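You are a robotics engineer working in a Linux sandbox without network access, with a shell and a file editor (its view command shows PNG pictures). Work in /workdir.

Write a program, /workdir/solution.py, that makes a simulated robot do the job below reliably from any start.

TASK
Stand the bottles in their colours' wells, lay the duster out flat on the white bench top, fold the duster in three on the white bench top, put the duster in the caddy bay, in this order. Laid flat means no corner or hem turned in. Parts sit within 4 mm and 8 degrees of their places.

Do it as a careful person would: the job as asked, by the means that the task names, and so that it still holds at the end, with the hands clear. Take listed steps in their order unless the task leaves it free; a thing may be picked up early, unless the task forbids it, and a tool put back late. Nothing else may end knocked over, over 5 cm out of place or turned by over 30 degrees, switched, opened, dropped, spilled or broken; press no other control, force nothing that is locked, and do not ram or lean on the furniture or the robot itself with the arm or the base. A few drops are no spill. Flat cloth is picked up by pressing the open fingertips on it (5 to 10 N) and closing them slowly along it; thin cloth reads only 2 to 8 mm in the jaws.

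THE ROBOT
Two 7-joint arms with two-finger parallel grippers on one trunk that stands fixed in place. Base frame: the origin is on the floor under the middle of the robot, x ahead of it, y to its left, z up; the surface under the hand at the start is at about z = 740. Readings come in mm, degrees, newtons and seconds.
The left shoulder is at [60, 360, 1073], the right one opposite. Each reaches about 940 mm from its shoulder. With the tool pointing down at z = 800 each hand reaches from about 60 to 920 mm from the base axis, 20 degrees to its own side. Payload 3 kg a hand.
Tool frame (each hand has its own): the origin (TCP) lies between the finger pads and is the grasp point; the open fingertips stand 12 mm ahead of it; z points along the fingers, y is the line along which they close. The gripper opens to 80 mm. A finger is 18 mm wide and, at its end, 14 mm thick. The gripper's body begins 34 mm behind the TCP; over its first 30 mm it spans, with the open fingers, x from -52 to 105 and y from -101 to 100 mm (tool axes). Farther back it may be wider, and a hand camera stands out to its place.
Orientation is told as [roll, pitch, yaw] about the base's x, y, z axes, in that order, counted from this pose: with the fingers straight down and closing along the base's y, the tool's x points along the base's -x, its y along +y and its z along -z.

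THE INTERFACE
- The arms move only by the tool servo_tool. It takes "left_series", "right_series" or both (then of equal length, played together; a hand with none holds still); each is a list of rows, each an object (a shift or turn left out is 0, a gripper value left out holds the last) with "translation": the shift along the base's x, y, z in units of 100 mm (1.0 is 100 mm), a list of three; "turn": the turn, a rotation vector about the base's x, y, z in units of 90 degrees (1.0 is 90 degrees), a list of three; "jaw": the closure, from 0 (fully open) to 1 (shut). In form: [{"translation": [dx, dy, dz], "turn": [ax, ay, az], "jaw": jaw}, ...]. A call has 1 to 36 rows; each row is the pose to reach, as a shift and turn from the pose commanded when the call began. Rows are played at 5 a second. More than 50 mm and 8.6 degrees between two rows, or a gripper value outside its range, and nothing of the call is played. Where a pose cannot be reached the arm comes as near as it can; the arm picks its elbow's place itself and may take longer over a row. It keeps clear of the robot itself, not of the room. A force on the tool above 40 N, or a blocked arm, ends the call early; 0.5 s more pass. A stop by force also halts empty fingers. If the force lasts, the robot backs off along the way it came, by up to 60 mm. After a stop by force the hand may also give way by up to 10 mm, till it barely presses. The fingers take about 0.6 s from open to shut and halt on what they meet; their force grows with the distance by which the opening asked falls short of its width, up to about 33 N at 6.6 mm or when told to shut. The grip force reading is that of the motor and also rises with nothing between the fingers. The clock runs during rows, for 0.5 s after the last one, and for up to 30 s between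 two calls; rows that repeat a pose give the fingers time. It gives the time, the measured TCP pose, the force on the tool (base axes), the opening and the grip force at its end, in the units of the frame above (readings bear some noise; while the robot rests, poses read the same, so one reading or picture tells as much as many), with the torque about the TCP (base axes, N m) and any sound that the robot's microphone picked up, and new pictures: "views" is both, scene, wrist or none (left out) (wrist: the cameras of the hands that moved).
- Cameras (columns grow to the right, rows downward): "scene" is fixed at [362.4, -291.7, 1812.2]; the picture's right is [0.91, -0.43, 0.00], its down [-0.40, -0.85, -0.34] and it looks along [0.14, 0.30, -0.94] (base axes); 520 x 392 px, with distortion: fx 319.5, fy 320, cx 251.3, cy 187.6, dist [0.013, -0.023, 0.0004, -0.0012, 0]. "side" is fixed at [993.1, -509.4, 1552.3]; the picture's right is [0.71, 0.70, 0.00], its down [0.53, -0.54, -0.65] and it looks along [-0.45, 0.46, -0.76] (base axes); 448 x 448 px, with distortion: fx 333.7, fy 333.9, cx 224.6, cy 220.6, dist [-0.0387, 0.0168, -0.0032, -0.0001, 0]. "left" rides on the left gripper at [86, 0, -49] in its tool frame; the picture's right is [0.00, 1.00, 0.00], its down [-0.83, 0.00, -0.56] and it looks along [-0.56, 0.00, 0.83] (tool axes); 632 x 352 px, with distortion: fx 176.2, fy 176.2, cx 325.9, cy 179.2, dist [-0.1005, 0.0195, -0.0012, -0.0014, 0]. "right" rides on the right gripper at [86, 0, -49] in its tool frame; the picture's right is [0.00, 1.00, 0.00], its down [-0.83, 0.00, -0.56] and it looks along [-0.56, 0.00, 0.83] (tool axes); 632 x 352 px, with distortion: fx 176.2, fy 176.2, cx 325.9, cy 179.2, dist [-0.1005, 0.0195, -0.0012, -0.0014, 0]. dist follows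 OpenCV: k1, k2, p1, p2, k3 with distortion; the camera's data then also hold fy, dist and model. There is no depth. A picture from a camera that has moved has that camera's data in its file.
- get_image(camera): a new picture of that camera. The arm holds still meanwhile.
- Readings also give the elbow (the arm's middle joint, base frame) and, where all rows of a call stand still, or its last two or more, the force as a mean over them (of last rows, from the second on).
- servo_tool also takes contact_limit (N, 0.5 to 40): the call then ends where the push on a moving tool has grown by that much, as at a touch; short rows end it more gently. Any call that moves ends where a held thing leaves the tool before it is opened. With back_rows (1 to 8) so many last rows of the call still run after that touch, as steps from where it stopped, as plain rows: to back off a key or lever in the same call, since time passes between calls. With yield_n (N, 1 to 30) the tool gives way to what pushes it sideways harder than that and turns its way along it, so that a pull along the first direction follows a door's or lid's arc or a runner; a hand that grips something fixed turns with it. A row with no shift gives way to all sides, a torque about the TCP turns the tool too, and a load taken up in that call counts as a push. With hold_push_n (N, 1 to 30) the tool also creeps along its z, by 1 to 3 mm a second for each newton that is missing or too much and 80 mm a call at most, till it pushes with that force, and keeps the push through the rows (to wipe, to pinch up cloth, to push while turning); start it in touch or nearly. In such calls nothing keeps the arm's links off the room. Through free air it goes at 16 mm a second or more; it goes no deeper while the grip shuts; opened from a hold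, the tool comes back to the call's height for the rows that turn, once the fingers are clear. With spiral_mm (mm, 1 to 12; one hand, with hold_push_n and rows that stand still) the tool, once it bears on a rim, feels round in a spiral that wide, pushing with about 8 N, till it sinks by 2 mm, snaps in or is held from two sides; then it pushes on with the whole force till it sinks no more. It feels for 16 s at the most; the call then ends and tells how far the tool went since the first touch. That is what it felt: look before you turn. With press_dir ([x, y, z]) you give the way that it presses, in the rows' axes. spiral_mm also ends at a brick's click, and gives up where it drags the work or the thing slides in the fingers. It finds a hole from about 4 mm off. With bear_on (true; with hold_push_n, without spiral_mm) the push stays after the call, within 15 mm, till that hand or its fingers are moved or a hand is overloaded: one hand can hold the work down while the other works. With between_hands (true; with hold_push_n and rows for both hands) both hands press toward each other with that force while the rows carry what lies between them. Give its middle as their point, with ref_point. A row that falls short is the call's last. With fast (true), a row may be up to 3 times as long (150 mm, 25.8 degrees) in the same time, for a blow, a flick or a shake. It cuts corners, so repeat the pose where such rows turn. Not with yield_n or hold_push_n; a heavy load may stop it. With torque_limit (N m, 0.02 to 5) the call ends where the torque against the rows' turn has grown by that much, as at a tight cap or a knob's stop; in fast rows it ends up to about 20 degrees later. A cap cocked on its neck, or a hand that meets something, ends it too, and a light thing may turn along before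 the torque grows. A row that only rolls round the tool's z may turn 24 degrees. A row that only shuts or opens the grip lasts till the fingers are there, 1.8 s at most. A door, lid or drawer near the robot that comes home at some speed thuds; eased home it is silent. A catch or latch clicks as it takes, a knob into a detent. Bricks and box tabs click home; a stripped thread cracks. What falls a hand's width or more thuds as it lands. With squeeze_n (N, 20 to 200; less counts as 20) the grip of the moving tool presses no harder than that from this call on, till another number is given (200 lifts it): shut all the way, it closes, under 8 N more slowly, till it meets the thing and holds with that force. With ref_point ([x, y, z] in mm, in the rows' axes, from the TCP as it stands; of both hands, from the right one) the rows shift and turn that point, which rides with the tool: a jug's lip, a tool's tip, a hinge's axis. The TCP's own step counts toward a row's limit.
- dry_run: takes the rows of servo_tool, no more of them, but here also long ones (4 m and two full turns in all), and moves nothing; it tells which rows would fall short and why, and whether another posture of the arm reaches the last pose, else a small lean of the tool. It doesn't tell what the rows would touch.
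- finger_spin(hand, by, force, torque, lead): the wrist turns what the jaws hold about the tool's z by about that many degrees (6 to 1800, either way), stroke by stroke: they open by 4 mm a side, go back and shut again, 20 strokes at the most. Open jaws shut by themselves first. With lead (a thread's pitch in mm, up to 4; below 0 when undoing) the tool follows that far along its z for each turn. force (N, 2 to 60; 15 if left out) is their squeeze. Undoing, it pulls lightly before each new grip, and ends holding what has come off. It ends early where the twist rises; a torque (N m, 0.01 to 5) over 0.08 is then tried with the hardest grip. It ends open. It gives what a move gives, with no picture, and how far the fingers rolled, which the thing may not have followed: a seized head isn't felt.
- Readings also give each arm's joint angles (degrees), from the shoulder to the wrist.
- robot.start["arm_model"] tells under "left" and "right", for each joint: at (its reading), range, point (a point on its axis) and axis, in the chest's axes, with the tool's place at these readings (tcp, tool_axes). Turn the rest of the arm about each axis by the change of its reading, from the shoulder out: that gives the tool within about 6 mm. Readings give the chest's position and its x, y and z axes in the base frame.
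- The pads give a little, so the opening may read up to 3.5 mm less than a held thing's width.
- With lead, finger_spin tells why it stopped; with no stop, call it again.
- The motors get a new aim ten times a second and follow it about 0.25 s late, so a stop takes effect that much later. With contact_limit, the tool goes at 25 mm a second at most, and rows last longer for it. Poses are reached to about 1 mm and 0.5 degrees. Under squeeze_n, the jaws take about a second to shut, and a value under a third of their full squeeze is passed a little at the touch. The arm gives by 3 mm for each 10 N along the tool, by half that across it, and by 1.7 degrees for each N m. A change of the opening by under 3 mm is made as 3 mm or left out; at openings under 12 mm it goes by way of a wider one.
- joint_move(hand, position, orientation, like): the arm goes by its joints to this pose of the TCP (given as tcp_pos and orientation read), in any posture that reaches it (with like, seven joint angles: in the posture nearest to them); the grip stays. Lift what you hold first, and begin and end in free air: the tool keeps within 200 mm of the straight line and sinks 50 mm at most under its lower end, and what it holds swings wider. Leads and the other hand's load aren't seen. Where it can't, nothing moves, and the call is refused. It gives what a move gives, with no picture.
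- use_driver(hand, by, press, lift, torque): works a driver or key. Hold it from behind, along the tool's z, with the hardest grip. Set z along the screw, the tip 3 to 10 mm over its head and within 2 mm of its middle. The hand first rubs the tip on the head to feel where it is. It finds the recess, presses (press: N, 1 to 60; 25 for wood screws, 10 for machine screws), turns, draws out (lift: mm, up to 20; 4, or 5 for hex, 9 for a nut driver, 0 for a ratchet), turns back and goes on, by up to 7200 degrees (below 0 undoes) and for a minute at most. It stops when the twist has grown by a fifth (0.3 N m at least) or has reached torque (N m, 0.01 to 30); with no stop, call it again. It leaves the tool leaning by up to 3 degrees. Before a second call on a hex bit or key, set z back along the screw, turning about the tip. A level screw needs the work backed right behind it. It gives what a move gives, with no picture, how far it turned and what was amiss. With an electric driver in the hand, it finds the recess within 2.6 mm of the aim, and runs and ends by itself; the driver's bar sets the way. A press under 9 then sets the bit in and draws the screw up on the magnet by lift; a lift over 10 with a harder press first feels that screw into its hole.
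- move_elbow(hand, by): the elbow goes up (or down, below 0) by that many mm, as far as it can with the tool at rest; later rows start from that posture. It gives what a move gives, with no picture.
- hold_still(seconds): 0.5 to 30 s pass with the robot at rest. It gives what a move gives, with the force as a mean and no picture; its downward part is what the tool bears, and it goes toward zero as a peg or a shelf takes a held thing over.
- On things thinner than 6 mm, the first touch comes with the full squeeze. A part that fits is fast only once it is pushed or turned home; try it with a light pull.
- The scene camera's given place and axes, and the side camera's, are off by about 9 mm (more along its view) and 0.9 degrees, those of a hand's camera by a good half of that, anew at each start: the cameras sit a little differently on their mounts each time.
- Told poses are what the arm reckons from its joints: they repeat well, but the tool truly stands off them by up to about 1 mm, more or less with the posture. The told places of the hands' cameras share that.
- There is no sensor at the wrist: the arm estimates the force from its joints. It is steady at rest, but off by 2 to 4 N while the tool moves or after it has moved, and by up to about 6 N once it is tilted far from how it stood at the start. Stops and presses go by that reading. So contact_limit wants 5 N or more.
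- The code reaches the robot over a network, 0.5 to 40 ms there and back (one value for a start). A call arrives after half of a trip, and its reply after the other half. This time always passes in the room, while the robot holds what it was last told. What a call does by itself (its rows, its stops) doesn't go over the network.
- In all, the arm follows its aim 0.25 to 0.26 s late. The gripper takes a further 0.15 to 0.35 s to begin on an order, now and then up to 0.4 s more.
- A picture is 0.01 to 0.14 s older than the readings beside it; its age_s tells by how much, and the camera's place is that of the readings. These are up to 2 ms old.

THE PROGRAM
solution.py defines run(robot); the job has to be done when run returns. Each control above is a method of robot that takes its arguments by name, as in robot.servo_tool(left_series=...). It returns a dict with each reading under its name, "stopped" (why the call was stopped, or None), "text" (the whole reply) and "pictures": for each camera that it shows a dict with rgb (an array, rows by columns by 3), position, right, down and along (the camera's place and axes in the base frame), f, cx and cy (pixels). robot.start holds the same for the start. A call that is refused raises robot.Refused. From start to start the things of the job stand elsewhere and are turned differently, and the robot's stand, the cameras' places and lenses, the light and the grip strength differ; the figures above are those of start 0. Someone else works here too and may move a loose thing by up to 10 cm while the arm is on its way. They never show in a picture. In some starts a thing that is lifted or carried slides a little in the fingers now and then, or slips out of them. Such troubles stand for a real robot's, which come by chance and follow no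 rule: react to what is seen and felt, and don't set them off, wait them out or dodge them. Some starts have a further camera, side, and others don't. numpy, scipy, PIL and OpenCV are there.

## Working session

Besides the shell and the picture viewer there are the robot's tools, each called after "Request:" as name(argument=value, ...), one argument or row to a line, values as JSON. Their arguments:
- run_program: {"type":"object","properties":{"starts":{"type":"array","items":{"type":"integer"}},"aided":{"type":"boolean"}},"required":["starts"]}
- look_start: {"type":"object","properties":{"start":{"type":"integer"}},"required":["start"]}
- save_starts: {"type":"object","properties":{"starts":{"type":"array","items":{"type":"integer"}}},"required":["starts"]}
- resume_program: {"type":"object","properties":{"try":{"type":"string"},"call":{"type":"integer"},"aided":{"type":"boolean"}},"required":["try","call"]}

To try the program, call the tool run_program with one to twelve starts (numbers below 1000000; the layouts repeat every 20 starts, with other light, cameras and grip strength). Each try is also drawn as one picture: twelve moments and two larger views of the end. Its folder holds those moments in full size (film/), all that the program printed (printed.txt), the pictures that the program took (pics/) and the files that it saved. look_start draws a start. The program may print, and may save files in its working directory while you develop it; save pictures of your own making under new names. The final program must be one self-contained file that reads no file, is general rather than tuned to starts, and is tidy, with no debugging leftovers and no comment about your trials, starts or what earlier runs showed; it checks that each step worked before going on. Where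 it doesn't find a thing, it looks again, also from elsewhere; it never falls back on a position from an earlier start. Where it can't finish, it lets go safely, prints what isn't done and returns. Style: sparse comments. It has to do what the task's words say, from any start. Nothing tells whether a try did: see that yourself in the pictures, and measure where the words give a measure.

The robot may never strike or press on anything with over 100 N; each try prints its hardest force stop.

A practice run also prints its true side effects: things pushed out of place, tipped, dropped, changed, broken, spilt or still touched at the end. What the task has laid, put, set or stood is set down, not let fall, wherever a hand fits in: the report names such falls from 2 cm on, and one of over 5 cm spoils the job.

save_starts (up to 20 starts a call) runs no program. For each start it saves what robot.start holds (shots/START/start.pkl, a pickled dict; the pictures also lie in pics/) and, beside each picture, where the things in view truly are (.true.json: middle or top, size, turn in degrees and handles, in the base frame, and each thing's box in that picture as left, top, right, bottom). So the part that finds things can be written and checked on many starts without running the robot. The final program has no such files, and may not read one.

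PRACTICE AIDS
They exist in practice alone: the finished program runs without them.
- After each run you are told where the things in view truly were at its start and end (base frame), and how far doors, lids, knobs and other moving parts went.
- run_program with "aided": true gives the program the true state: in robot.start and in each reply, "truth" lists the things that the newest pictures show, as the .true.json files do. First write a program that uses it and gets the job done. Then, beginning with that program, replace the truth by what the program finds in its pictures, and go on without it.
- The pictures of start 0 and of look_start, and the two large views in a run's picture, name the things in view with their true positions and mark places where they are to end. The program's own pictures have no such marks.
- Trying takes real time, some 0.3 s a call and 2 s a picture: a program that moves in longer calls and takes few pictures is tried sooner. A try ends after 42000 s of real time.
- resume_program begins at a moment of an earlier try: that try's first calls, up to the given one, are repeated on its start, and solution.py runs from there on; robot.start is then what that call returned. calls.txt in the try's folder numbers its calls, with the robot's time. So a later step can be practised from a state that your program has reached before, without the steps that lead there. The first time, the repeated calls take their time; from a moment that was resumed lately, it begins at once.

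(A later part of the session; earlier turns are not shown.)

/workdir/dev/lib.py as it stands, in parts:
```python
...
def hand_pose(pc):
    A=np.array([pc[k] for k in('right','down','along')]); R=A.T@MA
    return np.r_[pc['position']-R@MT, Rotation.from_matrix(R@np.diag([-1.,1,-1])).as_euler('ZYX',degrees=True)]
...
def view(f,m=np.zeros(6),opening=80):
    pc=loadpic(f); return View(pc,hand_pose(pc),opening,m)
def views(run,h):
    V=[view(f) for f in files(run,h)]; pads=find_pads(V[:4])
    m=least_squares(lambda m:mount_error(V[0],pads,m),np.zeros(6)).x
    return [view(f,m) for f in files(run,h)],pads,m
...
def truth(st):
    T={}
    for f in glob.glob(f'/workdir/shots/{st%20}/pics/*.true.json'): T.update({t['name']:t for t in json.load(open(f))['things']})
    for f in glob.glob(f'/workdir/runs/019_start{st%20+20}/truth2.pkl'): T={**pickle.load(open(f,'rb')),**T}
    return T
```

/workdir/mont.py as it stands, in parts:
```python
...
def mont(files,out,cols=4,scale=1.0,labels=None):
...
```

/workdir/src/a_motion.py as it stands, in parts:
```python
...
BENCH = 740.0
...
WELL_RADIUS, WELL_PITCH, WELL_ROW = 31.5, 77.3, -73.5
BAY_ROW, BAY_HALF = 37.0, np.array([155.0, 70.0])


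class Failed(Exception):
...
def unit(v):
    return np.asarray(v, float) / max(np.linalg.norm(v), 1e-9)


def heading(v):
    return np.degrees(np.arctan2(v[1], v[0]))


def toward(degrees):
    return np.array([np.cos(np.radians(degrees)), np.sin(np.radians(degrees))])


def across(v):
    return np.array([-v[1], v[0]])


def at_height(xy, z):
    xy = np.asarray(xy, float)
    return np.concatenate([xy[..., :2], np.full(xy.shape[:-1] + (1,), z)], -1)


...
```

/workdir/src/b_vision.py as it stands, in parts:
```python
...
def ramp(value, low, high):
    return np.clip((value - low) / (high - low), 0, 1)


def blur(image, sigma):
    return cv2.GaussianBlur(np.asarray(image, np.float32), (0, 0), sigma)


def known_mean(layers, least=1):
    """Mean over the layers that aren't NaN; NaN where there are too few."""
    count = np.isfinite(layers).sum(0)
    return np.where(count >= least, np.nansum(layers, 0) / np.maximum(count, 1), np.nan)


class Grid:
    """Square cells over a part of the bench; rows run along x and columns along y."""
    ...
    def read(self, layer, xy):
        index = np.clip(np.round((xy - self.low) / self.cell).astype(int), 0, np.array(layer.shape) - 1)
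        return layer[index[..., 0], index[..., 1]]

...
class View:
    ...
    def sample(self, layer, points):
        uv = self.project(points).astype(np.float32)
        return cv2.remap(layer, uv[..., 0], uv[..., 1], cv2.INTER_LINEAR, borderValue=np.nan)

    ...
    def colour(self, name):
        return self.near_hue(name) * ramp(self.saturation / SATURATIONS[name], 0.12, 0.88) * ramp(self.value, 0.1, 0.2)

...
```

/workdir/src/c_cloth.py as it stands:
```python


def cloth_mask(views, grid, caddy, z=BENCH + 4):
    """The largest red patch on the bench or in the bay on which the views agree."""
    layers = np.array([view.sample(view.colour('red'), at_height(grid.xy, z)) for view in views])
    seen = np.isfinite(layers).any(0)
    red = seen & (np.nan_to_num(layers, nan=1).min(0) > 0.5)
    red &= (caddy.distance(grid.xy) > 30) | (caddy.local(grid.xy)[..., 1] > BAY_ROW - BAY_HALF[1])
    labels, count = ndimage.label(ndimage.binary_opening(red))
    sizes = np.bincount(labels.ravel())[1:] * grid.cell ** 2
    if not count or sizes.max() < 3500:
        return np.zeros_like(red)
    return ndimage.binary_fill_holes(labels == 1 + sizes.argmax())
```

```bash
cd /workdir && cat dev/lib.py && cat src/base0.py && cat mont.py show.py crop.py && ls runs | tail -40 && head -c 5000 runs/021_start0/log.txt
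```

```text
import sys,glob,json,pickle,time,os
sys.path.insert(0,'/workdir')
exec(''.join(open(f).read() for f in sorted(glob.glob('/workdir/src/[a-z]_*.py'))))
from mont import mont
np.set_printoptions(precision=2,suppress=True,linewidth=190)
_s=pickle.load(open('/workdir/shots/3/start.pkl','rb'))
def _mount():
    ts=[];Ms=[]
    for i in range(20):
        s=pickle.load(open(f'/workdir/shots/{i}/start.pkl','rb'))
        for h in HANDS:
            r,p,y=s[h+'_orientation']; R=tool_axes(np.r_[0,0,0,y,p,r]); pc=s['pictures'][h]
            ts.append((pc['position']-np.array(s[h+'_tcp_pos']))@R); Ms.append(np.array([pc[k] for k in('right','down','along')])@R)
    return np.mean(ts,0),np.mean(Ms,0)
MT,MA=_mount()
def loadpic(f):
    j=json.load(open(f[:-4]+'.json')); j['rgb']=cv2.imread(f)[...,::-1].copy(); j['position']=np.array(j['position']); return j
def hand_pose(pc):
    A=np.array([pc[k] for k in('right','down','along')]); R=A.T@MA
    return np.r_[pc['position']-R@MT, Rotation.from_matrix(R@np.diag([-1.,1,-1])).as_euler('ZYX',degrees=True)]
def files(run,h): return sorted(glob.glob(f'/workdir/runs/{run}/pics/*_{h}.png'))
def view(f,m=np.zeros(6),opening=80):
    pc=loadpic(f); return View(pc,hand_pose(pc),opening,m)
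def views(run,h):
    V=[view(f) for f in files(run,h)]; pads=find_pads(V[:4])
    m=least_squares(lambda m:mount_error(V[0],pads,m),np.zeros(6)).x
    return [view(f,m) for f in files(run,h)],pads,m
NAMES=dict(blue='glass cleaner bottle',red='bath cleaner bottle',yellow='wood polish bottle',green='air freshener bottle')
def truth(st):
    T={}
    for f in glob.glob(f'/workdir/shots/{st%20}/pics/*.true.json'): T.update({t['name']:t for t in json.load(open(f))['things']})
    for f in glob.glob(f'/workdir/runs/019_start{st%20+20}/truth2.pkl'): T={**pickle.load(open(f,'rb')),**T}
    return T
import numpy as np, cv2, pickle, time
from scipy.spatial.transform import Rotation as Rot
np.set_printoptions(precision=1, suppress=True, linewidth=170)
DOWN = np.diag([-1.0, 1.0, -1.0])
def orient(yaw=0.0, pitch=0.0, roll=0.0):
    return Rot.from_euler('xyz', [roll, pitch, yaw], degrees=True).as_matrix() @ DOWN
class Rig:
    def __init__(s, robot):
        s.robot = robot; s.last = robot.start; s.cmd = {}
        for h in ('left', 'right'): s.sync(h)
    def pos(s, h): return np.array(s.last[h + '_tcp_pos'], float)
    def rot(s, h):
        r, p, y = s.last[h + '_orientation']; return orient(y, p, r)
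    def sync(s, h): s.cmd[h] = (s.pos(h), s.rot(h))
    def move(s, goals, step=40., turn=7., jaw=None, **kw):
        n = 1
        G = {}
        for h, (p, R) in goals.items():
            p0, R0 = s.cmd[h]
            p = p0 if p is None else np.array(p, float); R = R0 if R is None else R
            rv = Rot.from_matrix(R @ R0.T).as_rotvec(degrees=True)
            n = max(n, int(np.ceil(np.linalg.norm(p - p0) / step)), int(np.ceil(np.linalg.norm(rv) / turn)))
            G[h] = (p0, R0, p - p0, rv)
        k = 0
        while k < n:
            m = min(36, n - k); args = {}
            for h, (p0, R0, d, rv) in G.items():
                args[h + '_series'] = [dict(translation=(d * i / n / 100).tolist(), turn=(rv * i / n / 90).tolist(), **({} if jaw is None else {'jaw': jaw})) for i in range(1, m + 1)]
            s.last = s.robot.servo_tool(**args, **kw)
            k += m
            for h, (p0, R0, d, rv) in G.items():
                s.cmd[h] = (p0 + d * k / n, Rot.from_rotvec(rv * k / n, degrees=True).as_matrix() @ R0)
            if s.last['stopped']:
                print('stopped', s.last['stopped'][:90])
                for h in G: s.sync(h)
                break
        return s.last
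    def jaw(s, hands, v, n=1, **kw):
        s.last = s.robot.servo_tool(**{h + '_series': [dict(jaw=v)] * n for h in hands}, **kw)
        return s.last
    def go(s, h, p=None, R=None, **kw): return s.move({h: (p, R)}, **kw)
    def info(s, h):
        r = s.last; return f"{h} t={r['time']} p={s.pos(h)} F={np.array(r[h+'_contact_force'])} w={r[h+'_gripper_width']} gf={r[h+'_finger_force']} "
def truth(r, name):
    for t in r['truth']:
        if t['name'].startswith(name): return t
def dus(g, tag=''):
    t = truth(g.last, 'duster')
    if t: print(tag, 'duster', np.array(t['own_corners']).astype(int).tolist(), t['lies_open'], t['top_z'], {k:v for k,v in t.items() if k not in ('own_corners','lies_open','top_z','corners','centre','name')})
    return np.array(t['own_corners']) if t else None
def pinch(g, goals, w=30, push=7, z0=790, views='none'):
    j = 1-w/80
    g.move({h:([*p[:2],z0],R) for h,(p,R) in goals.items()}, jaw=j, views=views)
    g.move({h:([*p[:2],762],R) for h,(p,R) in goals.items()}, step=10)
    g.last=g.robot.servo_tool(**{h+'_series':[{}]*5 for h in goals},hold_push_n=push)
    for h in goals: print(' press', g.info(h))
    g.last=g.robot.servo_tool(**{h+'_series':[{'jaw':1-o/80} for o in np.arange(w-6,12,-6)]+[{'jaw':1}]*2 for h in goals},hold_push_n=push,views=views)
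    for h in goals: g.sync(h); print(' shut', g.info(h))
def both(g, pl, pr, Rl=None, Rr=None, **kw): return g.move({'left':(pl,Rl),'right':(pr,Rr)}, **kw)
def pinch(g, goals, w=30, push=8, z0=785, views='none', mode='steps', sq=None):
    j = 1-w/80
    g.move({h:([*p[:2],z0],R) for h,(p,R) in goals.items()}, jaw=j, views=views)
    g.move({h:([*p[:2],759],R) for h,(p,R) in goals.items()}, step=10)
    for k in range(3):
        g.last=g.robot.servo_tool(**{h+'_series':[{}]*5 for h in goals},hold_push_n=push)
        if all(g.last[h+'_contact_force'][2]>push-2 for h in goals): break
    for h in goals: print(' press',k, g.info(h))
    rows=[{'jaw':1-o/80} for o in np.arange(w-6,12,-6)]+[{'jaw':1}]*2 if mode=='steps' else [{'jaw':1}]*2
    g.last=g.robot.servo_tool(**{h+'_series':rows for h in goals},hold_push_n=push,views=views,**({'squeeze_n':sq} if sq else {}))
    for h in goals: g.sync(h); print(' shut', g.info(h))
    return all(g.last[h+'_gripper_width']>0.8 for h in goals)
def pinch(g, goals, w=30, push=8, z0=785, views='none', mode='plain', sq=None, lift=25, dw=6):
    j = 1-w/80
    g.move({h:([*p[:2],z0],R) for h,(p,R) in goals.items()}, jaw=j)
    g.move({h:([*p[:2],759],R) for h,(p,R) in goals.items()}, step=10)
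    for k in range(3):
        g.last=g.robot.servo_tool(**{h+'_series':[{}]*5 for h in goals},hold_push_n=push)
        if all(g.last[h+'_contact_force'][2]>push-2 for h in goals): break
    for h in goals: 
        print(' press',k, g.info(h))
        if views!='none': g.robot.get_image(camera=h)
    rows=[{'jaw':1-o/80} for o in np.arange(w-dw,13,-dw)]+[{'jaw':1}]*2
    g.last=g.robot.servo_tool(**{h+'_series':rows for h in goals},views=views,**({'squeeze_n':sq} if sq else {}),**({'hold_push_n':push} if mode=='hold' else {}))
    for h in goals: g.sync(h); print(' shut', g.info(h))
    g.move({h:(g.pos(h)+[0,0,lift],None) for h in goals},step=8,views=views)
    for h in goals: print(' lift', g.info(h))
    return all(g.last[h+'_gripper_width']>0.8 for h in goals)
def unit(v): v=np.array(v,float); return v/np.linalg.norm(v)
def ang(v): return np.degrees(np.arctan2(v[1],v[0]))
def rel(g,h,P): return (np.array(P)-g.pos(h))@g.rot(h)
def path(g, rows, **kw):
    args={}
    for h,lst in rows.items():
        p0,R0=g.cmd[h]
        args[h+'_series']=[dict(translation=((np.array(p)-p0)/100).tolist(),turn=(Rot.from_matrix((R0 if R is None else R)@R0.T).as_rotvec(degrees=True)/90).tolist()) for p,R in lst]
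    g.last=g.robot.servo_tool(**args,**kw)
    for h,lst in rows.items(): g.cmd[h]=(np.array(lst[-1][0],float), g.cmd[h][1] if lst[-1][1] is None else lst[-1][1])
    if g.last['stopped']:
        print('stopped',g.last['stopped'])
        for h in rows: g.sync(h)
def edge2(g,cl,cr,w=28,o=0,along=15,sign=1):
    e=unit(cl[:2]-cr[:2]); n=np.array([-e[1],e[0]])*sign
    pl=cl[:2]-e*along+n*(o+w/2); pr=cr[:2]+e*along+n*(o+w/2)
    both(g,[*pl,850],[*pr,850],orient(ang(e)-180),orient(ang(e)))
    ok=pinch(g,{'left':(pl,orient(ang(e)-180)),'right':(pr,orient(ang(e)))},w=w,lift=12)
    return pl,pr,e,n
def top(g,c):
    both(g,[c[0],c[1]+300,950],[c[0],c[1]-150,950])
    g.go('right',[c[0],c[1]+40,940],orient(90,25),jaw=0,views='wrist'); C=dus(g)
    g.go('right',[c[0],c[1]-130,940],orient(90,0))
    return C
def fold(g,pl,pr,n,D,H,zend):
    T=np.linspace(0,np.pi,19)[1:]
    pts=[(D/2*(1-np.cos(t)),765+(zend-765)*t/np.pi+H*np.sin(t)) for t in T]
    path(g,{h:[([*(p+n*s),z],None) for s,z in pts] for h,p in (('left',pl),('right',pr))}); dus(g,'folded'); g.robot.get_image(camera='right')
    g.jaw(['left','right'],0.3,2); dus(g)
    both(g,g.cmd['left'][0]+[0,0,50],g.cmd['right'][0]+[0,0,50],step=15); g.robot.get_image(camera='right'); return dus(g,'up')
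def gw(g,hs): return ' '.join(f"{h[0]}:z={g.pos(h)[2]:.1f} Fz={g.last[h+'_contact_force'][2]} w={g.last[h+'_gripper_width']} gf={g.last[h+'_finger_force']}" for h in hs)+f" t={g.last['time']}"
def pinch(g, goals, w=30, push=8, z0=785, lift=25, rows=None, **kw):
    j = 1-w/80
    g.move({h:([*p[:2],z0],R) for h,(p,R) in goals.items()}, jaw=j)
    g.move({h:([*p[:2],758],R) for h,(p,R) in goals.items()}, step=10)
    for k in range(3):
        g.last=g.robot.servo_tool(**{h+'_series':[{}]*4 for h in goals},hold_push_n=push)
        if all(g.last[h+'_contact_force'][2]>push-2 for h in goals): break
    print(' press',k, gw(g,goals))
    g.last=g.robot.servo_tool(**{h+'_series':rows or [{'jaw':1}] for h in goals},**kw)
    for h in goals: g.sync(h); g.cmd[h][0][2]-=0.3*push
    print(' shut', gw(g,goals))
    g.move({h:(g.pos(h)+[0,0,lift],None) for h in goals},step=8)
    print(' lift', gw(g,goals))
    return all(g.last[h+'_gripper_width']>0.8 for h in goals)
def poly(pts,step):
    out=[]
    for a,b in zip(pts[:-1],pts[1:]):
        a=np.array(a,float);b=np.array(b,float);n=max(1,int(np.ceil(np.linalg.norm(b-a)/step)))
        out+=[a+(b-a)*i/n for i in range(1,n+1)]
    return out
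def fold(g,pl,pr,n,pts,sweep,wo=28):
    H=(('left',pl),('right',pr))
    path(g,{h:[([*(p+n*s),z],None) for s,z in poly([(0,766)]+pts,10)] for h,p in H}); dus(g,'folded'); g.robot.get_image(camera='right')
    g.jaw(['left','right'],1-wo/80,1); dus(g); g.robot.get_image(camera='right')
    path(g,{h:[([*(p+n*s),z],None) for s,z in poly(pts[-1:]+sweep,8)] for h,p in H}); g.robot.get_image(camera='right'); return dus(g,'up')
def edge2(g,cl,cr,w=30,o=3,along=15,sign=1):
    e=unit(cl[:2]-cr[:2]); n=np.array([-e[1],e[0]])*sign
    pl=cl[:2]-e*along+n*(o+w/2); pr=cr[:2]+e*along+n*(o+w/2)
    both(g,[*pl,820],[*pr,820],orient(ang(e)-180),orient(ang(e)))
    ok=pinch(g,{'left':(pl,orient(ang(e)-180)),'right':(pr,orient(ang(e)))},w=w,lift=12,squeeze_n=40,push=7)
    return pl,pr,e,n
def fold(g,pl,pr,n,pts,sweep,wo=50,spread=0):
    e=unit(pl-pr)
    H=(('left',pl+e*spread),('right',pr-e*spread)); R0={h:g.cmd[h][1] for h,_ in H}; ax=np.cross([0,0,1],[*n,0])
    mk=lambda P:{h:[([*(p+n*s),z],Rot.from_rotvec(ax*r,degrees=True).as_matrix()@R0[h]) for s,z,r in P] for h,p in H}
    path(g,mk(poly([(0,766,0)]+pts,9))); dus(g,'folded'); g.robot.get_image(camera='right'); print(g.info('left'))
    g.jaw(['left','right'],1-wo/80,1); dus(g); g.robot.get_image(camera='right')
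    path(g,mk(poly(pts[-1:]+sweep,8))); g.robot.get_image(camera='right'); g.robot.get_image(camera='left'); return dus(g,'up')
import sys,cv2,numpy as np
def mont(files,out,cols=4,scale=1.0,labels=None):
    ims=[cv2.imread(f) if isinstance(f,str) else f for f in files]
    ims=[cv2.resize(i,None,fx=scale,fy=scale,interpolation=cv2.INTER_AREA if scale<1 else cv2.INTER_CUBIC) for i in ims]
    h=max(i.shape[0] for i in ims);w=max(i.shape[1] for i in ims)
    rows=(len(ims)+cols-1)//cols
    M=np.zeros((rows*h,cols*w,3),np.uint8)
    for k,i in enumerate(ims):
        i=i.copy()
        lab=labels[k] if labels else (files[k][-22:] if isinstance(files[k],str) else str(k))
        cv2.putText(i,lab,(2,12),0,0.4,(0,255,255),1)
        M[k//cols*h:k//cols*h+i.shape[0],k%cols*w:k%cols*w+i.shape[1]]=i
    cv2.imwrite(out,M)
if __name__=='__main__':
    mont(sys.argv[4:],sys.argv[1],int(sys.argv[2]),float(sys.argv[3]))
import sys,glob,os
from mont import mont
run=glob.glob(f'runs/{int(sys.argv[1]):03d}_*')[0]
cols=int(sys.argv[2]);sc=float(sys.argv[3])
fs=sorted(f for f in glob.glob(run+'/pics/*.png') if not os.path.basename(f).startswith('000'))
if len(sys.argv)>4: fs=eval('fs['+sys.argv[4]+']')
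if len(sys.argv)>5: fs=[f for f in fs if any(k in f for k in sys.argv[5].split(','))]
print(len(fs))
mont(fs,'v/a.png',cols,sc,[os.path.basename(f)[:-4] for f in fs])
import sys,glob,os,cv2,numpy as np
from mont import mont
run=glob.glob(f'runs/{int(sys.argv[1]):03d}_*')[0]
cols=int(sys.argv[2]);sc=float(sys.argv[3])
fs=sorted(f for f in glob.glob(run+'/pics/*.png') if not os.path.basename(f).startswith('000'))
fs=eval('fs['+sys.argv[4]+']')
fs=[f for f in fs if 'left' in f or 'right' in f]
b=eval(sys.argv[5]) if len(sys.argv)>5 else (200,140,450,320)
mont([np.clip(cv2.imread(f)[b[1]:b[3],b[0]:b[2]]*1.3,0,255).astype(np.uint8) for f in fs],'v/a.png',cols,sc,[os.path.basename(f)[:-4] for f in fs])
002_start0
003_start0
004_start0
005_start0
006_start0
007_start0
008_start0
009_start0
010_start0
011_start0
012_start0
013_start0
014_start0
015_start0
016_start0
017_start0
018_start0
019_start20
019_start21
019_start22
019_start23
019_start24
019_start25
019_start26
019_start27
019_start28
019_start29
020_start30
020_start31
020_start32
020_start33
020_start34
020_start35
021_start0
#1 t=140.4 l2 [ 500.1  300.3 1080.6][ 0. -0. -0.] F[ 1.  1. -1.] w=80.0 g=0.1 r2 [ 499.4 -199.8 1080.4][0. 0. 0.] F[ 1.  2. -1.] w=80.0 g=0.1   
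#2 t=142.3 l7 [ 400.   399.6 1079.9][ 0. 15.  0.] F[0. 0. 0.] w=80.0 g=0.0 r7 [ 420.1 -399.9 1079.6][ 0. 15. -0.] F[ 1.  2. -0.] w=80.0 g=0.1   
   TRUE glass cleaner bottle [689.0, -474.0, 822.0] 0   
   TRUE bath cleaner bottle [612.0, -475.0, 822.0] 0   
   TRUE wood polish bottle [629.0, -198.0, 764.0] 90   
   TRUE air freshener bottle [460.0, -475.0, 822.0] 0   
   TRUE duster [498.0, 61.0, 756.0]  [[530.0, 73.0, 742.0], [598.0, -12.0, 742.0], [473.0, -46.0, 751.0], [394.0, 107.0, 746.0]] 0.44 790.0
   TRUE caddy [575.0, -400.0, 767.0] 0   
#3 t=144.7 l9 [ 469.8  170.1 1080.5][ 0. 20.  0.] F[ 0.  1. -1.] w=80.0 g=0.1 r9 [ 470.4 -129.6 1079.7][-0. 20.  0.] F[-0.  0. -0.] w=80.0 g=0.0   
#4 t=146.4 l6 [ 560.   149.9 1080.2][-0. -5.  0.] F[-0.  0. -0.] w=80.0 g=0.1 r6 [ 559.5 -150.6 1080.5][-0. -5.  0.] F[-1.  2.  0.] w=80.0 g=0.0   
   TRUE caddy leaflet [902.0, 17.0, 873.0] 0   
#5 t=148.3 l7 [ 640.1  330.1 1079.5][-0. 25. -0.] F[-0.  1.  1.] w=80.0 g=0.0 r7 [ 619.6 -330.3 1079.9][ 0. 25.  0.] F[ 1.  1. -1.] w=80.0 g=0.0   
find_edge[[V,V,V,V,V,V,V,V]] -> 372.00
#6 t=151.9 r13 [ 575.6 -431.8  927.8][75. 10.  0.] F[ 1.  1. -1.] w=80.0 g=0.1   
#7 t=156.8 r22 [ 574.9 -512.2  928.5][-75.  10.  -0.] F[-0.  2. -1.] w=80.0 g=0.1   
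#8 t=160.0 r13 [ 624.9 -471.5  927.4][-0. 25.  0.] F[-0.  0. -0.] w=80.0 g=0.1   
fit_mount[[V6r,V7r,V8r],[[239.7 246.8] [403.  248.4]],[ 2.8  4.3 -3.1 -0.1 -0.1 -0.4],{red:[ 612. -472.],yellow:[ 536. -472.],green:[ 460. -472.],blue:[ 692. -472.]}] -> [[ 2.4  4.5 -3.1 -0.   0.  -0.3],{red:[ 613.7 -473.3],yellow:[ 536.5 -473.4],green:[ 459.5 -473.3],blue:[ 691.4 -473.1]}]
find_leaflet[[V,V,V,V,V,V,V,V],372.00,<<run_path>.Caddy object at 0x7f615a3b95] -> [[ 825.6 -167.1] [1017.5 -146.9] [ 973.6  270.8] [ 781.7  250.6]]
  fitted[[V,V,V,V,V,V,V,V],[20,20,0,0,0],[2,1]] -> <red [ 617.2 -480.7  871. ] ax[0. 0.] q=0.61>
  fitted[[V,V,V,V,V,V,V,V],[20,20,0,0,0],[2,1]] -> <red [531.7  31.5 871. ] ax[0. 0.] q=0.13>
  fitted[[V,V,V,V,V,V,V,V],[20,20,0,0,0],[2,1]] -> <red [ 584.2 -358.8  871. ] ax[0. 0.] q=0.13>
  fitted[[V,V,V,V,V,V,V,V],[30,30,20,40,30]] -> <red [ 590.5 -426.5  780. ] ax[-22.6  51.3] q=0.56>
  fitted[[V,V,V,V,V,V,V,V],[30,30,20,40,30]] -> <red [ 587.9 -425.8  781.8] ax[-24.8  51.2] q=0.48>
  fitted[[V,V,V,V,V,V,V,V],[30,30,20,40,30]] -> <red [ 590.7 -425.5  780.7] ax[-22.3  51.4] q=0.56>
  fitted[[V,V,V,V,V,V,V,V],[30,30,20,40,30]] -> <red [ 571.5 -428.6  796.3] ax[-34.3  44.2] q=0.29>
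find_bottle[[V,V,V,V,V,V,V,V],red] -> <red [ 617.2 -480.7  871. ] ax[0. 0.] q=0.61>
  fitted[[V,V,V,V,V,V,V,V],[20,20,0,0,0],[2,1]] -> <yellow [ 530.6 -437.7  871. ] ax[0. 0.] q=0.23>
  fitted[[V,V,V,V,V,V,V,V],[20,20,0,0,0],[2,1]] -> <yellow [603.9 -83.6 871. ] ax[0. 0.] q=0.22>
  fitted[[V,V,V,V,V,V,V,V],[20,20,0,0,0],[2,1]] -> <yellow [ 633.2 -154.3  871. ] ax[0. 0.] q=0.14>
  fitted[[V,V,V,V,V,V,V,V],[30,30,20,40,30]] -> <yellow [ 617.4 -250.   759.2] ax[-13.7 -55.5] q=0.87>
  fitted[[V,V,V,V,V,V,V,V],[30,30,20,40,30]] -> <yellow [ 617.5 -250.2  759.6] ax[-13.7 -55.6] q=0.87>
  fitted[[V,V,V,V,V,V,V,V],[30,30,20,40,30]] -> <yellow [ 617.3 -250.   759. ] ax[-13.8 -55.5] q=0.87>
  fitted[[V,V,V,V,V,V,V,V],[30,30,20,40,30]] -> <yellow [ 617.6 -250.1  759. ] ax[-13.6 -55.6] q=0.87>
find_bottle[[V,V,V,V,V,V,V,V],yellow] -> <yellow [ 617.3 -250.   759. ] ax[-13.8 -55.5] q=0.87>
  fitted[[V,V,V,V,V,V,V,V],[20,20,0,0,0],[2,1]] -> <green [ 460.8 -479.9  871. ] ax[0. 0.] q=0.68>
  fitted[[V,V,V,V,V,V,V,V],[20,20,0,0,0],[2,1]] -> <green [902.2 548.7 871. ] ax[0. 0.] q=0.02>
  fitted[[V,V,V,V,V,V,V,V],[20,20,0,0,0],[2,1]] -> <green [922.6 626.  871. ] ax[0. 0.] q=0.08>
  fitted[[V,V,V,V,V,V,V,V],[30,30,20,40,30]] -> <green [ 450.4 -420.7  785.9] ax[-5.7 57. ] q=0.40>
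  fitted[[V,V,V,V,V,V,V,V],[30,30,20,40,30]] -> <green [ 450.3 -420.7  785.1] ax[-5.6 57. ] q=0.40>
  fitted[[V,V,V,V,V,V,V,V],[30,30,20,40,30]] -> <green [ 451.1 -420.   785.6] ax[-5.  57.1] q=0.39>
  fitted[[V,V,V,V,V,V,V,V],[30,30,20,40,30]] -> <green [ 457.  -463.5  749.2] ax[  0.4 -48.1] q=-0.02>
find_bottle[[V,V,V,V,V,V,V,V],green] -> <green [ 460.8 -479.9  871. ] ax[0. 0.] q=0.68>
  fitted[[V,V,V,V,V,V,V,V],[20,20,0,0,0],[2,1]] -> <blue [ 694.8 -479.8  871. ] ax[0. 0.] q=0.58>
  fitted[[V,V,V,V,V,V,V,V],[20,20,0,0,0],[2,1]] -> <blue [ 649.1 -356.   871. ] ax[0. 0.] q=0.15>
  fitted[[V,V,V,V,V,V,V,V],[20,20,0,0,0],[2,1]] -> <blue [ 645.  -406.9  871. ] ax[0. 0.] q=0.09>
  fitted[[V,V,V,V,V,V,V,V],[30,30,20,40,30]] -> <blue [ 665.8 -423.4  779.1] ax[-25.5  48.7] q=0.55>
  fitted[[V,V,V,V,V,V,V,V],[30,30,20,40,30]] -> <blue [ 663.  -424.1  779.8] ax[-26.9  48.1] q=0.57>
  fitted[[V,V,V,V,V,V,V,V],[30,30,20,40,30]] -> <blue [ 649.  -423.5  793.1] ax[-35.3  43.8] q=0.31>
  fitted[[V,V,V,V,V,V,V,V],[30,30,20,40,30]] -> <blue [ 647.8 -422.5  794.5] ax[-36.3  42.5] q=0.28>
find_bottle[[V,V,V,V,V,V
```

View /workdir/start0/pics/000_scene.png

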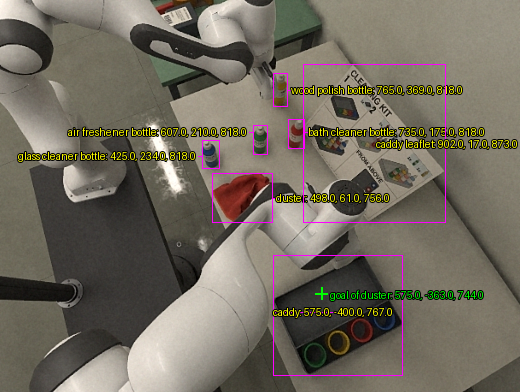

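```bash
cd /workdir && ls runs/019_start20/pics | grep -v json; ls runs/020_start30 | head -50; cat > dev/t6.py <<'E'
from lib import *
for st in range(20):
    t=truth(st)['duster']; c=truth(st)['caddy']['centre']
    print(st,'edge',c[0]-207,'caddy',c[:2],'dus',t['centre'],np.array(t['own_corners']).astype(int).tolist(),t['lies_open'],t['top_z'])
print(t)
E
cd dev; python t6.py
```

```text
000_left.png
000_right.png
000_scene.png
000_side.png
002_left.png
002_right.png
003_left.png
003_right.png
004_left.png
004_right.png
008_left.png
008_right.png
012_left.png
012_right.png
016_left.png
016_right.png
020_left.png
020_right.png
022_right.png
024_right.png
calls.txt
film
film.png
log.txt
pics
printed.txt
solution.py
state.pkl
v002l.pkl
v002r.pkl
v003l.pkl
v003r.pkl
v004l.pkl
v004r.pkl
v005l.pkl
v005r.pkl
v006r.pkl
v007r.pkl
v008r.pkl
v011r.pkl
v013r.pkl
v016r.pkl
v021r.pkl
v023r.pkl
v025r.pkl
v028r.pkl
v033r.pkl
v036l.pkl
v038l.pkl
v040l.pkl
v047r.pkl
v049r.pkl
v053r.pkl
v058r.pkl
v061l.pkl
v063l.pkl
v065l.pkl
v072r.pkl
v074r.pkl
v077r.pkl
v082r.pkl
0 edge 368.0 caddy [575.0, -400.0] dus [498.0, 61.0, 756.0] [[530, 73, 742], [598, -12, 742], [473, -46, 751], [394, 107, 746]] 0.44 790.0
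1 edge 268.0 caddy [475.0, -300.0] dus [403.0, 171.0, 755.0] [[428, 177, 742], [496, 93, 742], [377, 67, 742], [307, 194, 745]] 0.44 788.0
2 edge 218.0 caddy [425.0, -350.0] dus [400.0, 155.0, 755.0] [[434, 161, 742], [492, 68, 742], [352, 41, 750], [299, 214, 749]] 0.48 790.0
3 edge 218.0 caddy [425.0, -400.0] dus [385.0, 106.0, 755.0] [[400, 152, 742], [493, 65, 742], [396, -5, 759], [280, 101, 750]] 0.41 787.0
4 edge 368.0 caddy [575.0, -400.0] dus [534.0, 66.0, 754.0] [[572, 70, 742], [622, -21, 742], [483, -46, 744], [437, 151, 742]] 0.49 787.0
5 edge 368.0 caddy [575.0, -350.0] dus [498.0, 157.0, 755.0] [[524, 152, 742], [591, 76, 742], [441, 40, 742], [390, 212, 748]] 0.46 790.0
6 edge 268.0 caddy [475.0, -350.0] dus [395.0, 160.0, 757.0] [[416, 168, 742], [485, 80, 742], [358, 66, 743], [295, 215, 748]] 0.43 795.0
7 edge 268.0 caddy [475.0, -300.0] dus [409.0, 160.0, 755.0] [[436, 164, 742], [506, 81, 742], [346, 51, 742], [302, 247, 742]] 0.49 786.0
8 edge 418.0 caddy [625.0, -400.0] dus [573.0, 108.0, 755.0] [[589, 142, 742], [671, 48, 742], [567, -18, 742], [459, 121, 748]] 0.44 788.0
9 edge 268.0 caddy [475.0, -450.0] dus [386.0, 21.0, 756.0] [[416, 23, 745], [482, -56, 742], [348, -88, 742], [286, 74, 748]] 0.45 790.0
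10 edge 318.0 caddy [525.0, -450.0] dus [468.0, 105.0, 755.0] [[498, 114, 742], [571, 31, 742], [429, -8, 742], [361, 152, 747]] 0.46 787.0
11 edge 218.0 caddy [425.0, -300.0] dus [334.0, 175.0, 754.0] [[362, 176, 742], [434, 99, 742], [267, 57, 742], [236, 226, 749]] 0.48 787.0
12 edge 318.0 caddy [525.0, -450.0] dus [506.0, -7.0, 756.0] [[508, 12, 742], [612, -66, 745], [427, -116, 742], [422, 40, 751]] 0.44 792.0
13 edge 218.0 caddy [425.0, -400.0] dus [362.0, 47.0, 755.0] [[392, 46, 743], [452, -39, 744], [336, -47, 742], [262, 98, 751]] 0.44 789.0
14 edge 318.0 caddy [525.0, -300.0] dus [450.0, 167.0, 757.0] [[473, 179, 743], [548, 95, 742], [421, 68, 745], [361, 220, 748]] 0.41 794.0
15 edge 268.0 caddy [475.0, -350.0] dus [420.0, 162.0, 755.0] [[451, 169, 742], [526, 97, 742], [404, 49, 743], [309, 189, 748]] 0.46 791.0
16 edge 318.0 caddy [525.0, -400.0] dus [454.0, 60.0, 755.0] [[477, 62, 742], [545, -25, 742], [403, -46, 755], [353, 121, 748]] 0.45 788.0
17 edge 318.0 caddy [525.0, -350.0] dus [522.0, 130.0, 756.0] [[556, 141, 742], [620, 51, 742], [473, 20, 763], [423, 191, 742]] 0.45 789.0
18 edge 218.0 caddy [425.0, -400.0] dus [353.0, 86.0, 753.0] [[397, 83, 743], [440, -5, 742], [279, -34, 742], [263, 164, 742]] 0.52 787.0
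19 edge 268.0 caddy [475.0, -400.0] dus [388.0, 73.0, 756.0] [[420, 82, 742], [492, 2, 742], [363, -29, 750], [285, 121, 745]] 0.45 790.0
{'name': 'duster', 'centre': [388.0, 73.0, 756.0], 'corners': [[492.0, 2.0, 742.0], [445.0, 129.0, 743.0], [272.0, 138.0, 750.0], [309.0, -10.0, 745.0]], 'top_z': 790.0, 'own_corners': [[420.0, 82.0, 742.0], [492.0, 2.0, 742.0], [363.0, -29.0, 750.0], [285.0, 121.0, 745.0]], 'lies_open': 0.45, 'box': [109, -68, 255, 64]}
```

```bash
cd /workdir && cat > dev/t7.py <<'E'
from lib import *
ims=[];labs=[]
for st in range(20,30):
    V,pads,m=views(f'019_start{st}','right')
    t=truth(st)['duster']; C=np.array(t['own_corners']); c=np.array(t['centre'])
    g=Grid(c[:2]-150,c[:2]+150,0.8)
    for v in V[-2:-1]:
        im=np.dstack([v.sample(v.picture['rgb'][...,k].astype(np.float32),at_height(g.xy,745)) for k in (2,1,0)])
        im=np.clip(np.nan_to_num(im)*1.3,0,255).astype(np.uint8)
        for k,p in enumerate(C):
            q=((p[:2]-g.low)/g.cell)[::-1].astype(int); cv2.circle(im,tuple(q),3,(255,0,0),1)
        ims.append(im[::-1,::-1].copy()); labs.append(f'{st} {v.hand_pose.round()}')
mont(ims,'../v/a.png',4,1,labs)
E
cd dev; python t7.py
```

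```text
(no output)
```

View /workdir/v/a.png

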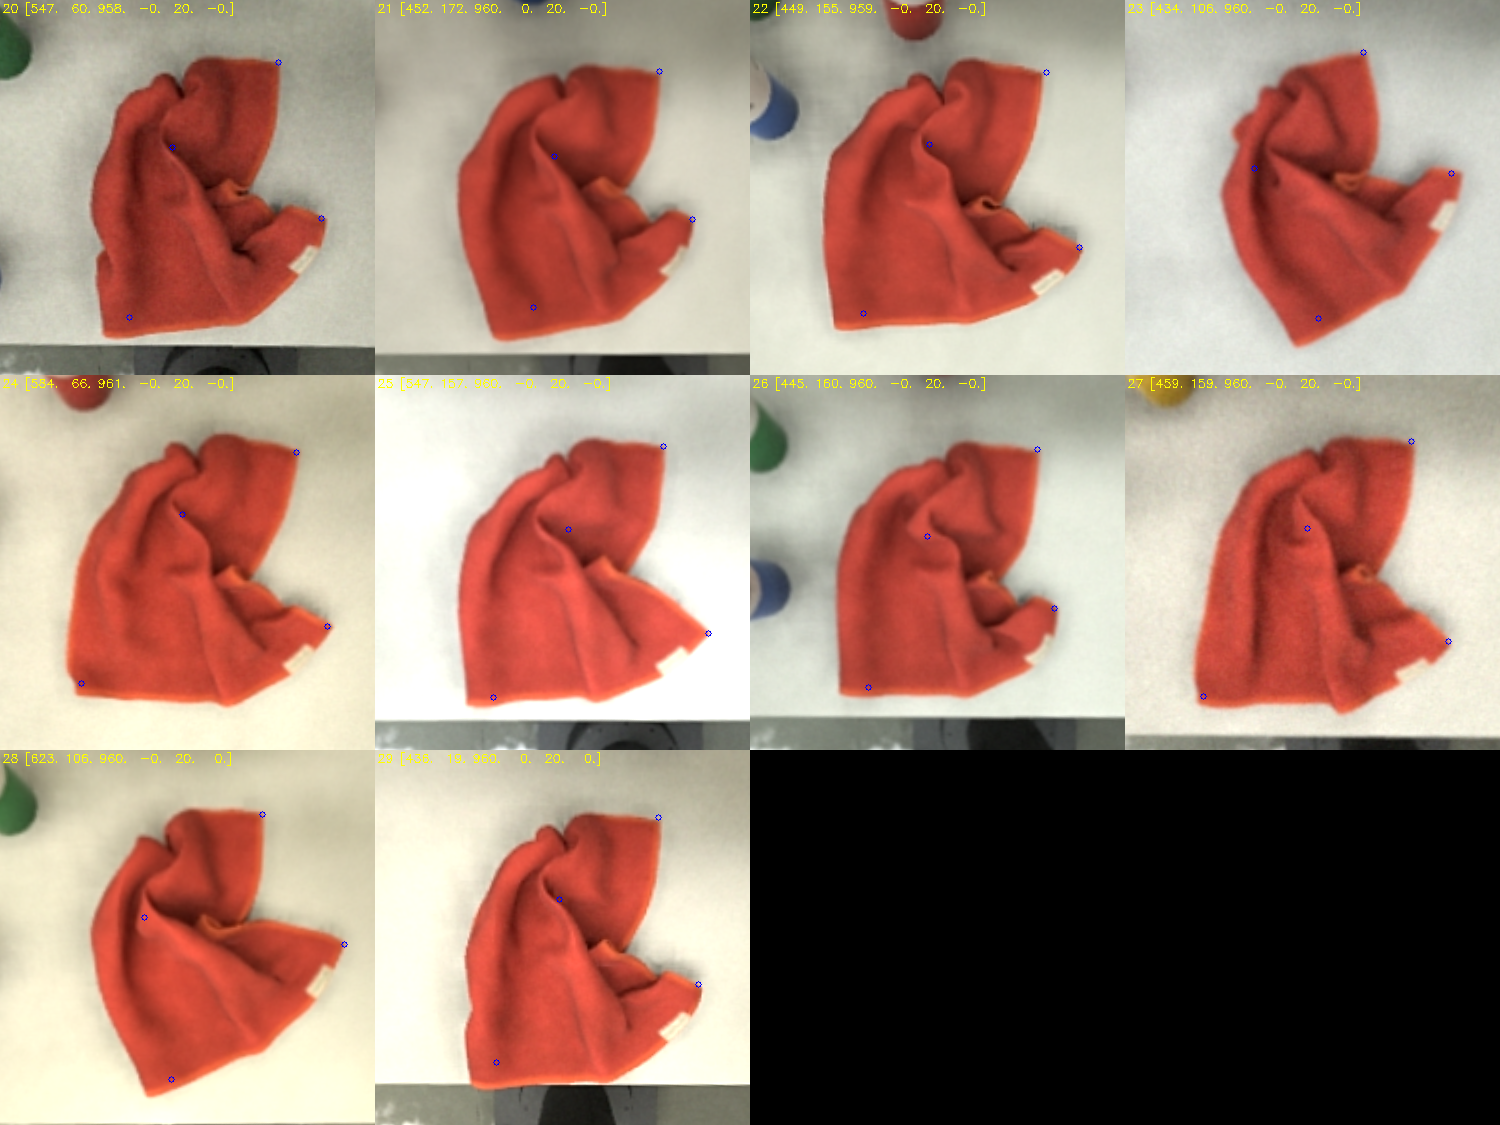

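```bash
cd /workdir && cat > dev/t8.py <<'E'
from lib import *
ims=[];labs=[]
for st in range(20,28):
    V,pads,m=views(f'019_start{st}','right')
    t=truth(st)['duster']; C=np.array(t['own_corners']); c=np.array(t['centre'])
    g=Grid(c[:2]-150,c[:2]+150,0.8)
    v=V[-2]
    rgb=blur(v.picture['rgb'],0.6)
    hue=(v.hue+180)%360-180
    H=v.sample(hue,at_height(g.xy,745)); M=v.sample(v.colour('red'),at_height(g.xy,745))>0.5
    S=v.sample(v.saturation,at_height(g.xy,745))
    h0=np.median(H[M]); 
    im=cv2.applyColorMap(np.clip((H-h0+3)*255/18,0,255).astype(np.uint8),cv2.COLORMAP_JET); im[~M]=255
    ims.append(im[::-1,::-1].copy()); labs.append(f'{st} {h0:.1f}'); print(st,h0,np.median(S[M]))
mont(ims,'../v/a.png',4,1,labs)
E
cd dev; python t8.py
```

```text
20 4.306082 0.69098306
21 4.204363 0.68656445
22 4.0224447 0.6802348
23 3.8140988 0.67820126
24 4.6766186 0.68573046
25 3.777978 0.6649513
26 3.922012 0.6759161
27 4.1770334 0.67634106
```

View /workdir/v/a.png

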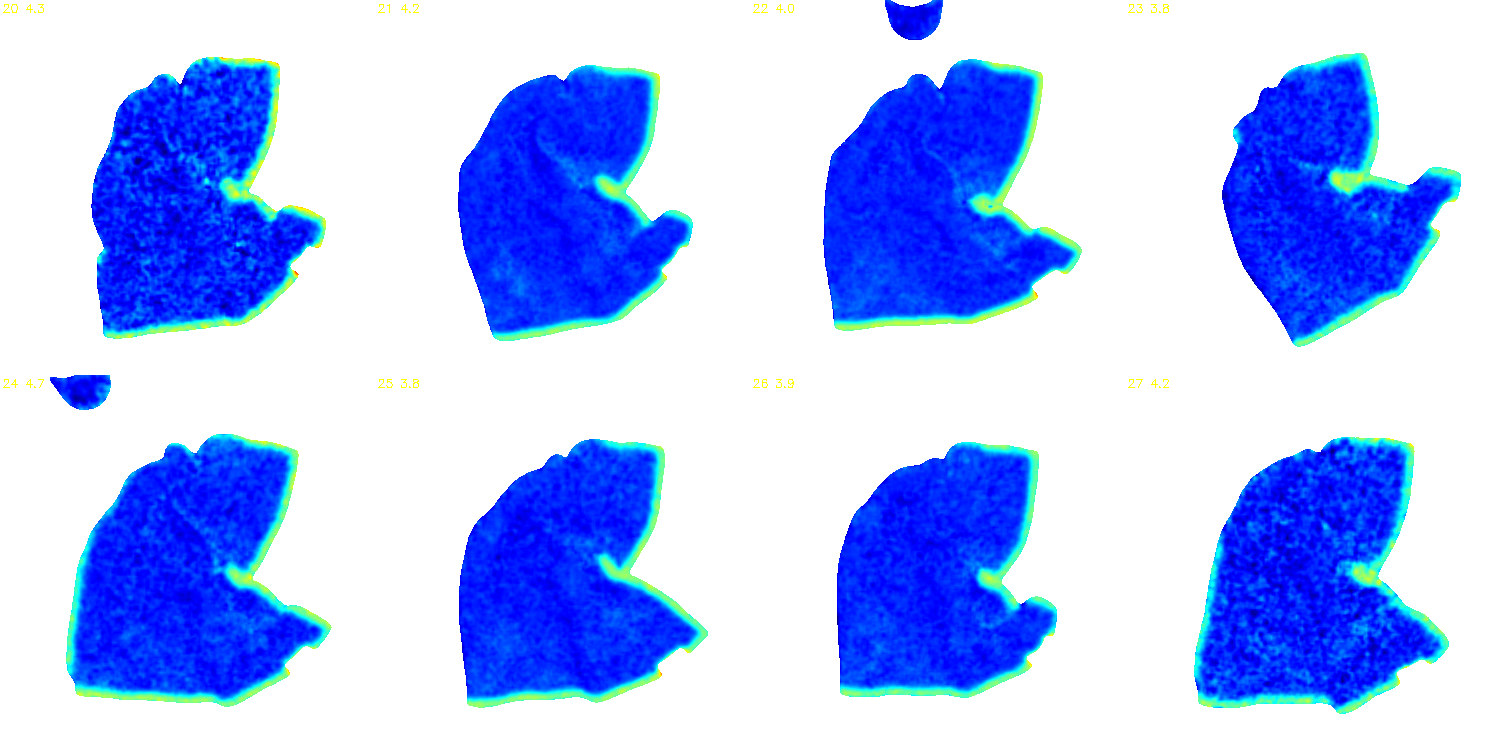

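```bash
cd /workdir && python - <<'E'
import re
s=open('src/a_motion.py').read()
s=s.replace("BAY_ROW, BAY_HALF = 37.0, np.array([155.0, 70.0])\n","BAY_ROW, BAY_HALF = 37.0, np.array([155.0, 70.0])\nDUSTER = 248.0\n")
open('src/a_motion.py','w').write(s)
E
cat >> src/c_cloth.py <<'E'


def without_notches(mask, span):
    closed = mask.astype(np.uint8)
    for angle in range(0, 180, 9):
        stroke = np.zeros((span + 1,) * 2, np.uint8)
        cv2.line(stroke, *(np.round(span / 2 * (1 + side * toward(angle))).astype(int) for side in (-1, 1)), 1)
        closed |= cv2.morphologyEx(mask.astype(np.uint8), cv2.MORPH_CLOSE, stroke | stroke[::-1, ::-1])
    return closed


class Duster:
    """The duster's outline (anticlockwise, a point every millimetre), how much like a hem it is, and its corners."""

    def __init__(self, views, near, caddy, z=BENCH + 3):
        grid = Grid(near - 330, near + 330, 1.0)
        mask = cloth_mask(views, grid, caddy, z)
        if not mask.any():
            raise Retry
        contour = max(cv2.findContours(without_notches(mask, 38), cv2.RETR_EXTERNAL, cv2.CHAIN_APPROX_NONE)[0], key=len)
        rim = ndimage.gaussian_filter1d(grid.low + contour[::-1, 0, ::-1], 2, axis=0, mode='wrap')
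        run = np.cumsum(np.linalg.norm(rim - np.roll(rim, 1, 0), axis=1))
        self.outline = np.stack([np.interp(np.arange(run[-1]), run, axis, period=run[-1]) for axis in rim.T], 1)
        self.polygon = self.outline.astype(np.float32)
        self.area = cv2.contourArea(self.polygon)

        middle, size, turn = cv2.minAreaRect(self.polygon)
        self.middle, (self.width, self.length) = np.array(middle), sorted(size)
        self.long_axis = toward(turn + 90 * (size[1] > size[0]))

        hue = known_mean([view.sample((view.hue + 180) % 360 + view.hidden, at_height(grid.xy, z)) for view in views])
        self.grid, self.hem_map = grid, ramp(np.nan_to_num(hue - np.median(hue[mask])), 1.5, 3.5) * mask
        band = self.outline + across((np.roll(self.outline, -3, 0) - np.roll(self.outline, 3, 0)).T).T * 2.5 / 6
        shown = np.flatnonzero(grid.read(mask, band))
        self.hem = np.interp(np.arange(len(band)), shown, grid.read(self.hem_map, band[shown]), period=len(band))

        ahead = heading((np.roll(self.outline, -20, 0) - self.outline).T)
        bend = (ahead - np.roll(ahead, 20) + 180) % 360 - 180
        self.corners = np.flatnonzero((bend == ndimage.maximum_filter1d(bend, 51, mode='wrap')) & (bend > 35))

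    def part(self, start, length):
        return (start + np.arange(0, length, np.sign(length))) % len(self.outline)

    def depth(self, xy):
        return cv2.pointPolygonTest(self.polygon, (float(xy[0]), float(xy[1])), True)

    def corner(self, index, way):
        """A corner's tip, the way along the side that leaves it anticlockwise (1) or clockwise (-1), and inward."""
        lines = []
        for sense in (way, -way):
            points = self.outline[self.part(index + 5 * sense, 28 * sense)]
            lines.append((points.mean(0), unit(points[14:].mean(0) - points[:14].mean(0))))
        (point, along), _ = lines
        normals = np.array([across(direction) for _, direction in lines])
        offsets = [(point - self.outline[index]) @ normal for (point, _), normal in zip(lines, normals)]
        tip = self.outline[index] + np.linalg.solve(normals.T @ normals + 0.05 * np.eye(2), offsets @ normals)
        return tip, along, way * across(along)

    def sides(self):
        """Pairs of corners, with a score for being the two ends of one hem, the best first."""
        found = []
        for a, b in itertools.permutations(self.corners, 2):
            length, chord = (b - a) % len(self.outline), np.linalg.norm(self.outline[b] - self.outline[a])
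            if 130 < chord < 1.1 * DUSTER and length < len(self.outline) / 2:
                ends = self.hem[self.part(a - 10, -25)].mean() + self.hem[self.part(b + 10, 25)].mean()
                misfit = (abs(length - DUSTER) + length - chord) / 100
                found.append((4 * self.hem[self.part(a, length)].mean() + ends - misfit, a, b))
        return sorted(found, reverse=True)

    def openness(self):
        return self.area / DUSTER ** 2

    def is_flat(self):
        bare = ndimage.uniform_filter1d(self.hem, 12, mode='wrap').min() < 0.3
        return len(self.corners) == 4 and not bare and self.openness() > 0.95
E
cat > dev/t9.py <<'E'
from lib import *
def draw(d,v,z=743,half=170,cell=1.0):
    g=Grid(d.middle-half,d.middle+half,cell)
    im=np.dstack([v.sample(v.picture['rgb'][...,k].astype(np.float32),at_height(g.xy,z)) for k in (2,1,0)])
    im=np.clip(np.nan_to_num(im)*1.2,0,255).astype(np.uint8)
    px=lambda p:tuple(((p[:2]-g.low)/g.cell)[::-1].round().astype(int))
    for p,h in zip(d.outline[::3],d.hem[::3]): cv2.circle(im,px(p),1,(255*(1-h),255*h,0),-1)
    for i in d.corners: cv2.circle(im,px(d.corner(i,1)[0]),4,(0,0,0),1)
    S=d.sides()
    if S: cv2.line(im,px(d.outline[S[0][1]]),px(d.outline[S[0][2]]),(255,0,255),1)
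    return im[::-1,::-1].copy()
class FarCaddy:
    def distance(s,xy): return np.full(xy.shape[:-1],99.)
    def local(s,xy): return xy
if __name__=='__main__':
  ims=[];labs=[]
  for st in range(20,30):
    V,pads,m=views(f'019_start{st}','right')
    t=truth(st)['duster']; C=np.array(t['own_corners']); c=np.array(t['centre'])
    t0=time.time(); d=Duster(V[-2:-1],c[:2],FarCaddy()); t0=time.time()-t0
    tips=np.array([d.corner(i,1)[0] for i in d.corners]); k=np.linalg.norm(tips-C[1,:2],axis=1).argmin()
    print(st,round(t0,2),cv2.contourArea(d.polygon,True)>0,round(d.openness(),2),t['lies_open'],tips[k]-C[1,:2],[(round(float(s),1),int((b-a)%len(d.outline))) for s,a,b in d.sides()[:3]])
    ims.append(draw(d,V[-2],half=150)); labs.append(str(st))
  mont(ims,'../v/a.png',5,1,labs)
E
cd dev; python t9.py
```

```text
Traceback (most recent call last):
  File "/workdir/dev/t9.py", line 20, in <module>
    t0=time.time(); d=Duster(V[-2:-1],c[:2],FarCaddy()); t0=time.time()-t0
                      ~~~~~~^^^^^^^^^^^^^^^^^^^^^^^^^^^
  File "<string>", line 586, in __init__
ValueError: array of sample points is empty
```

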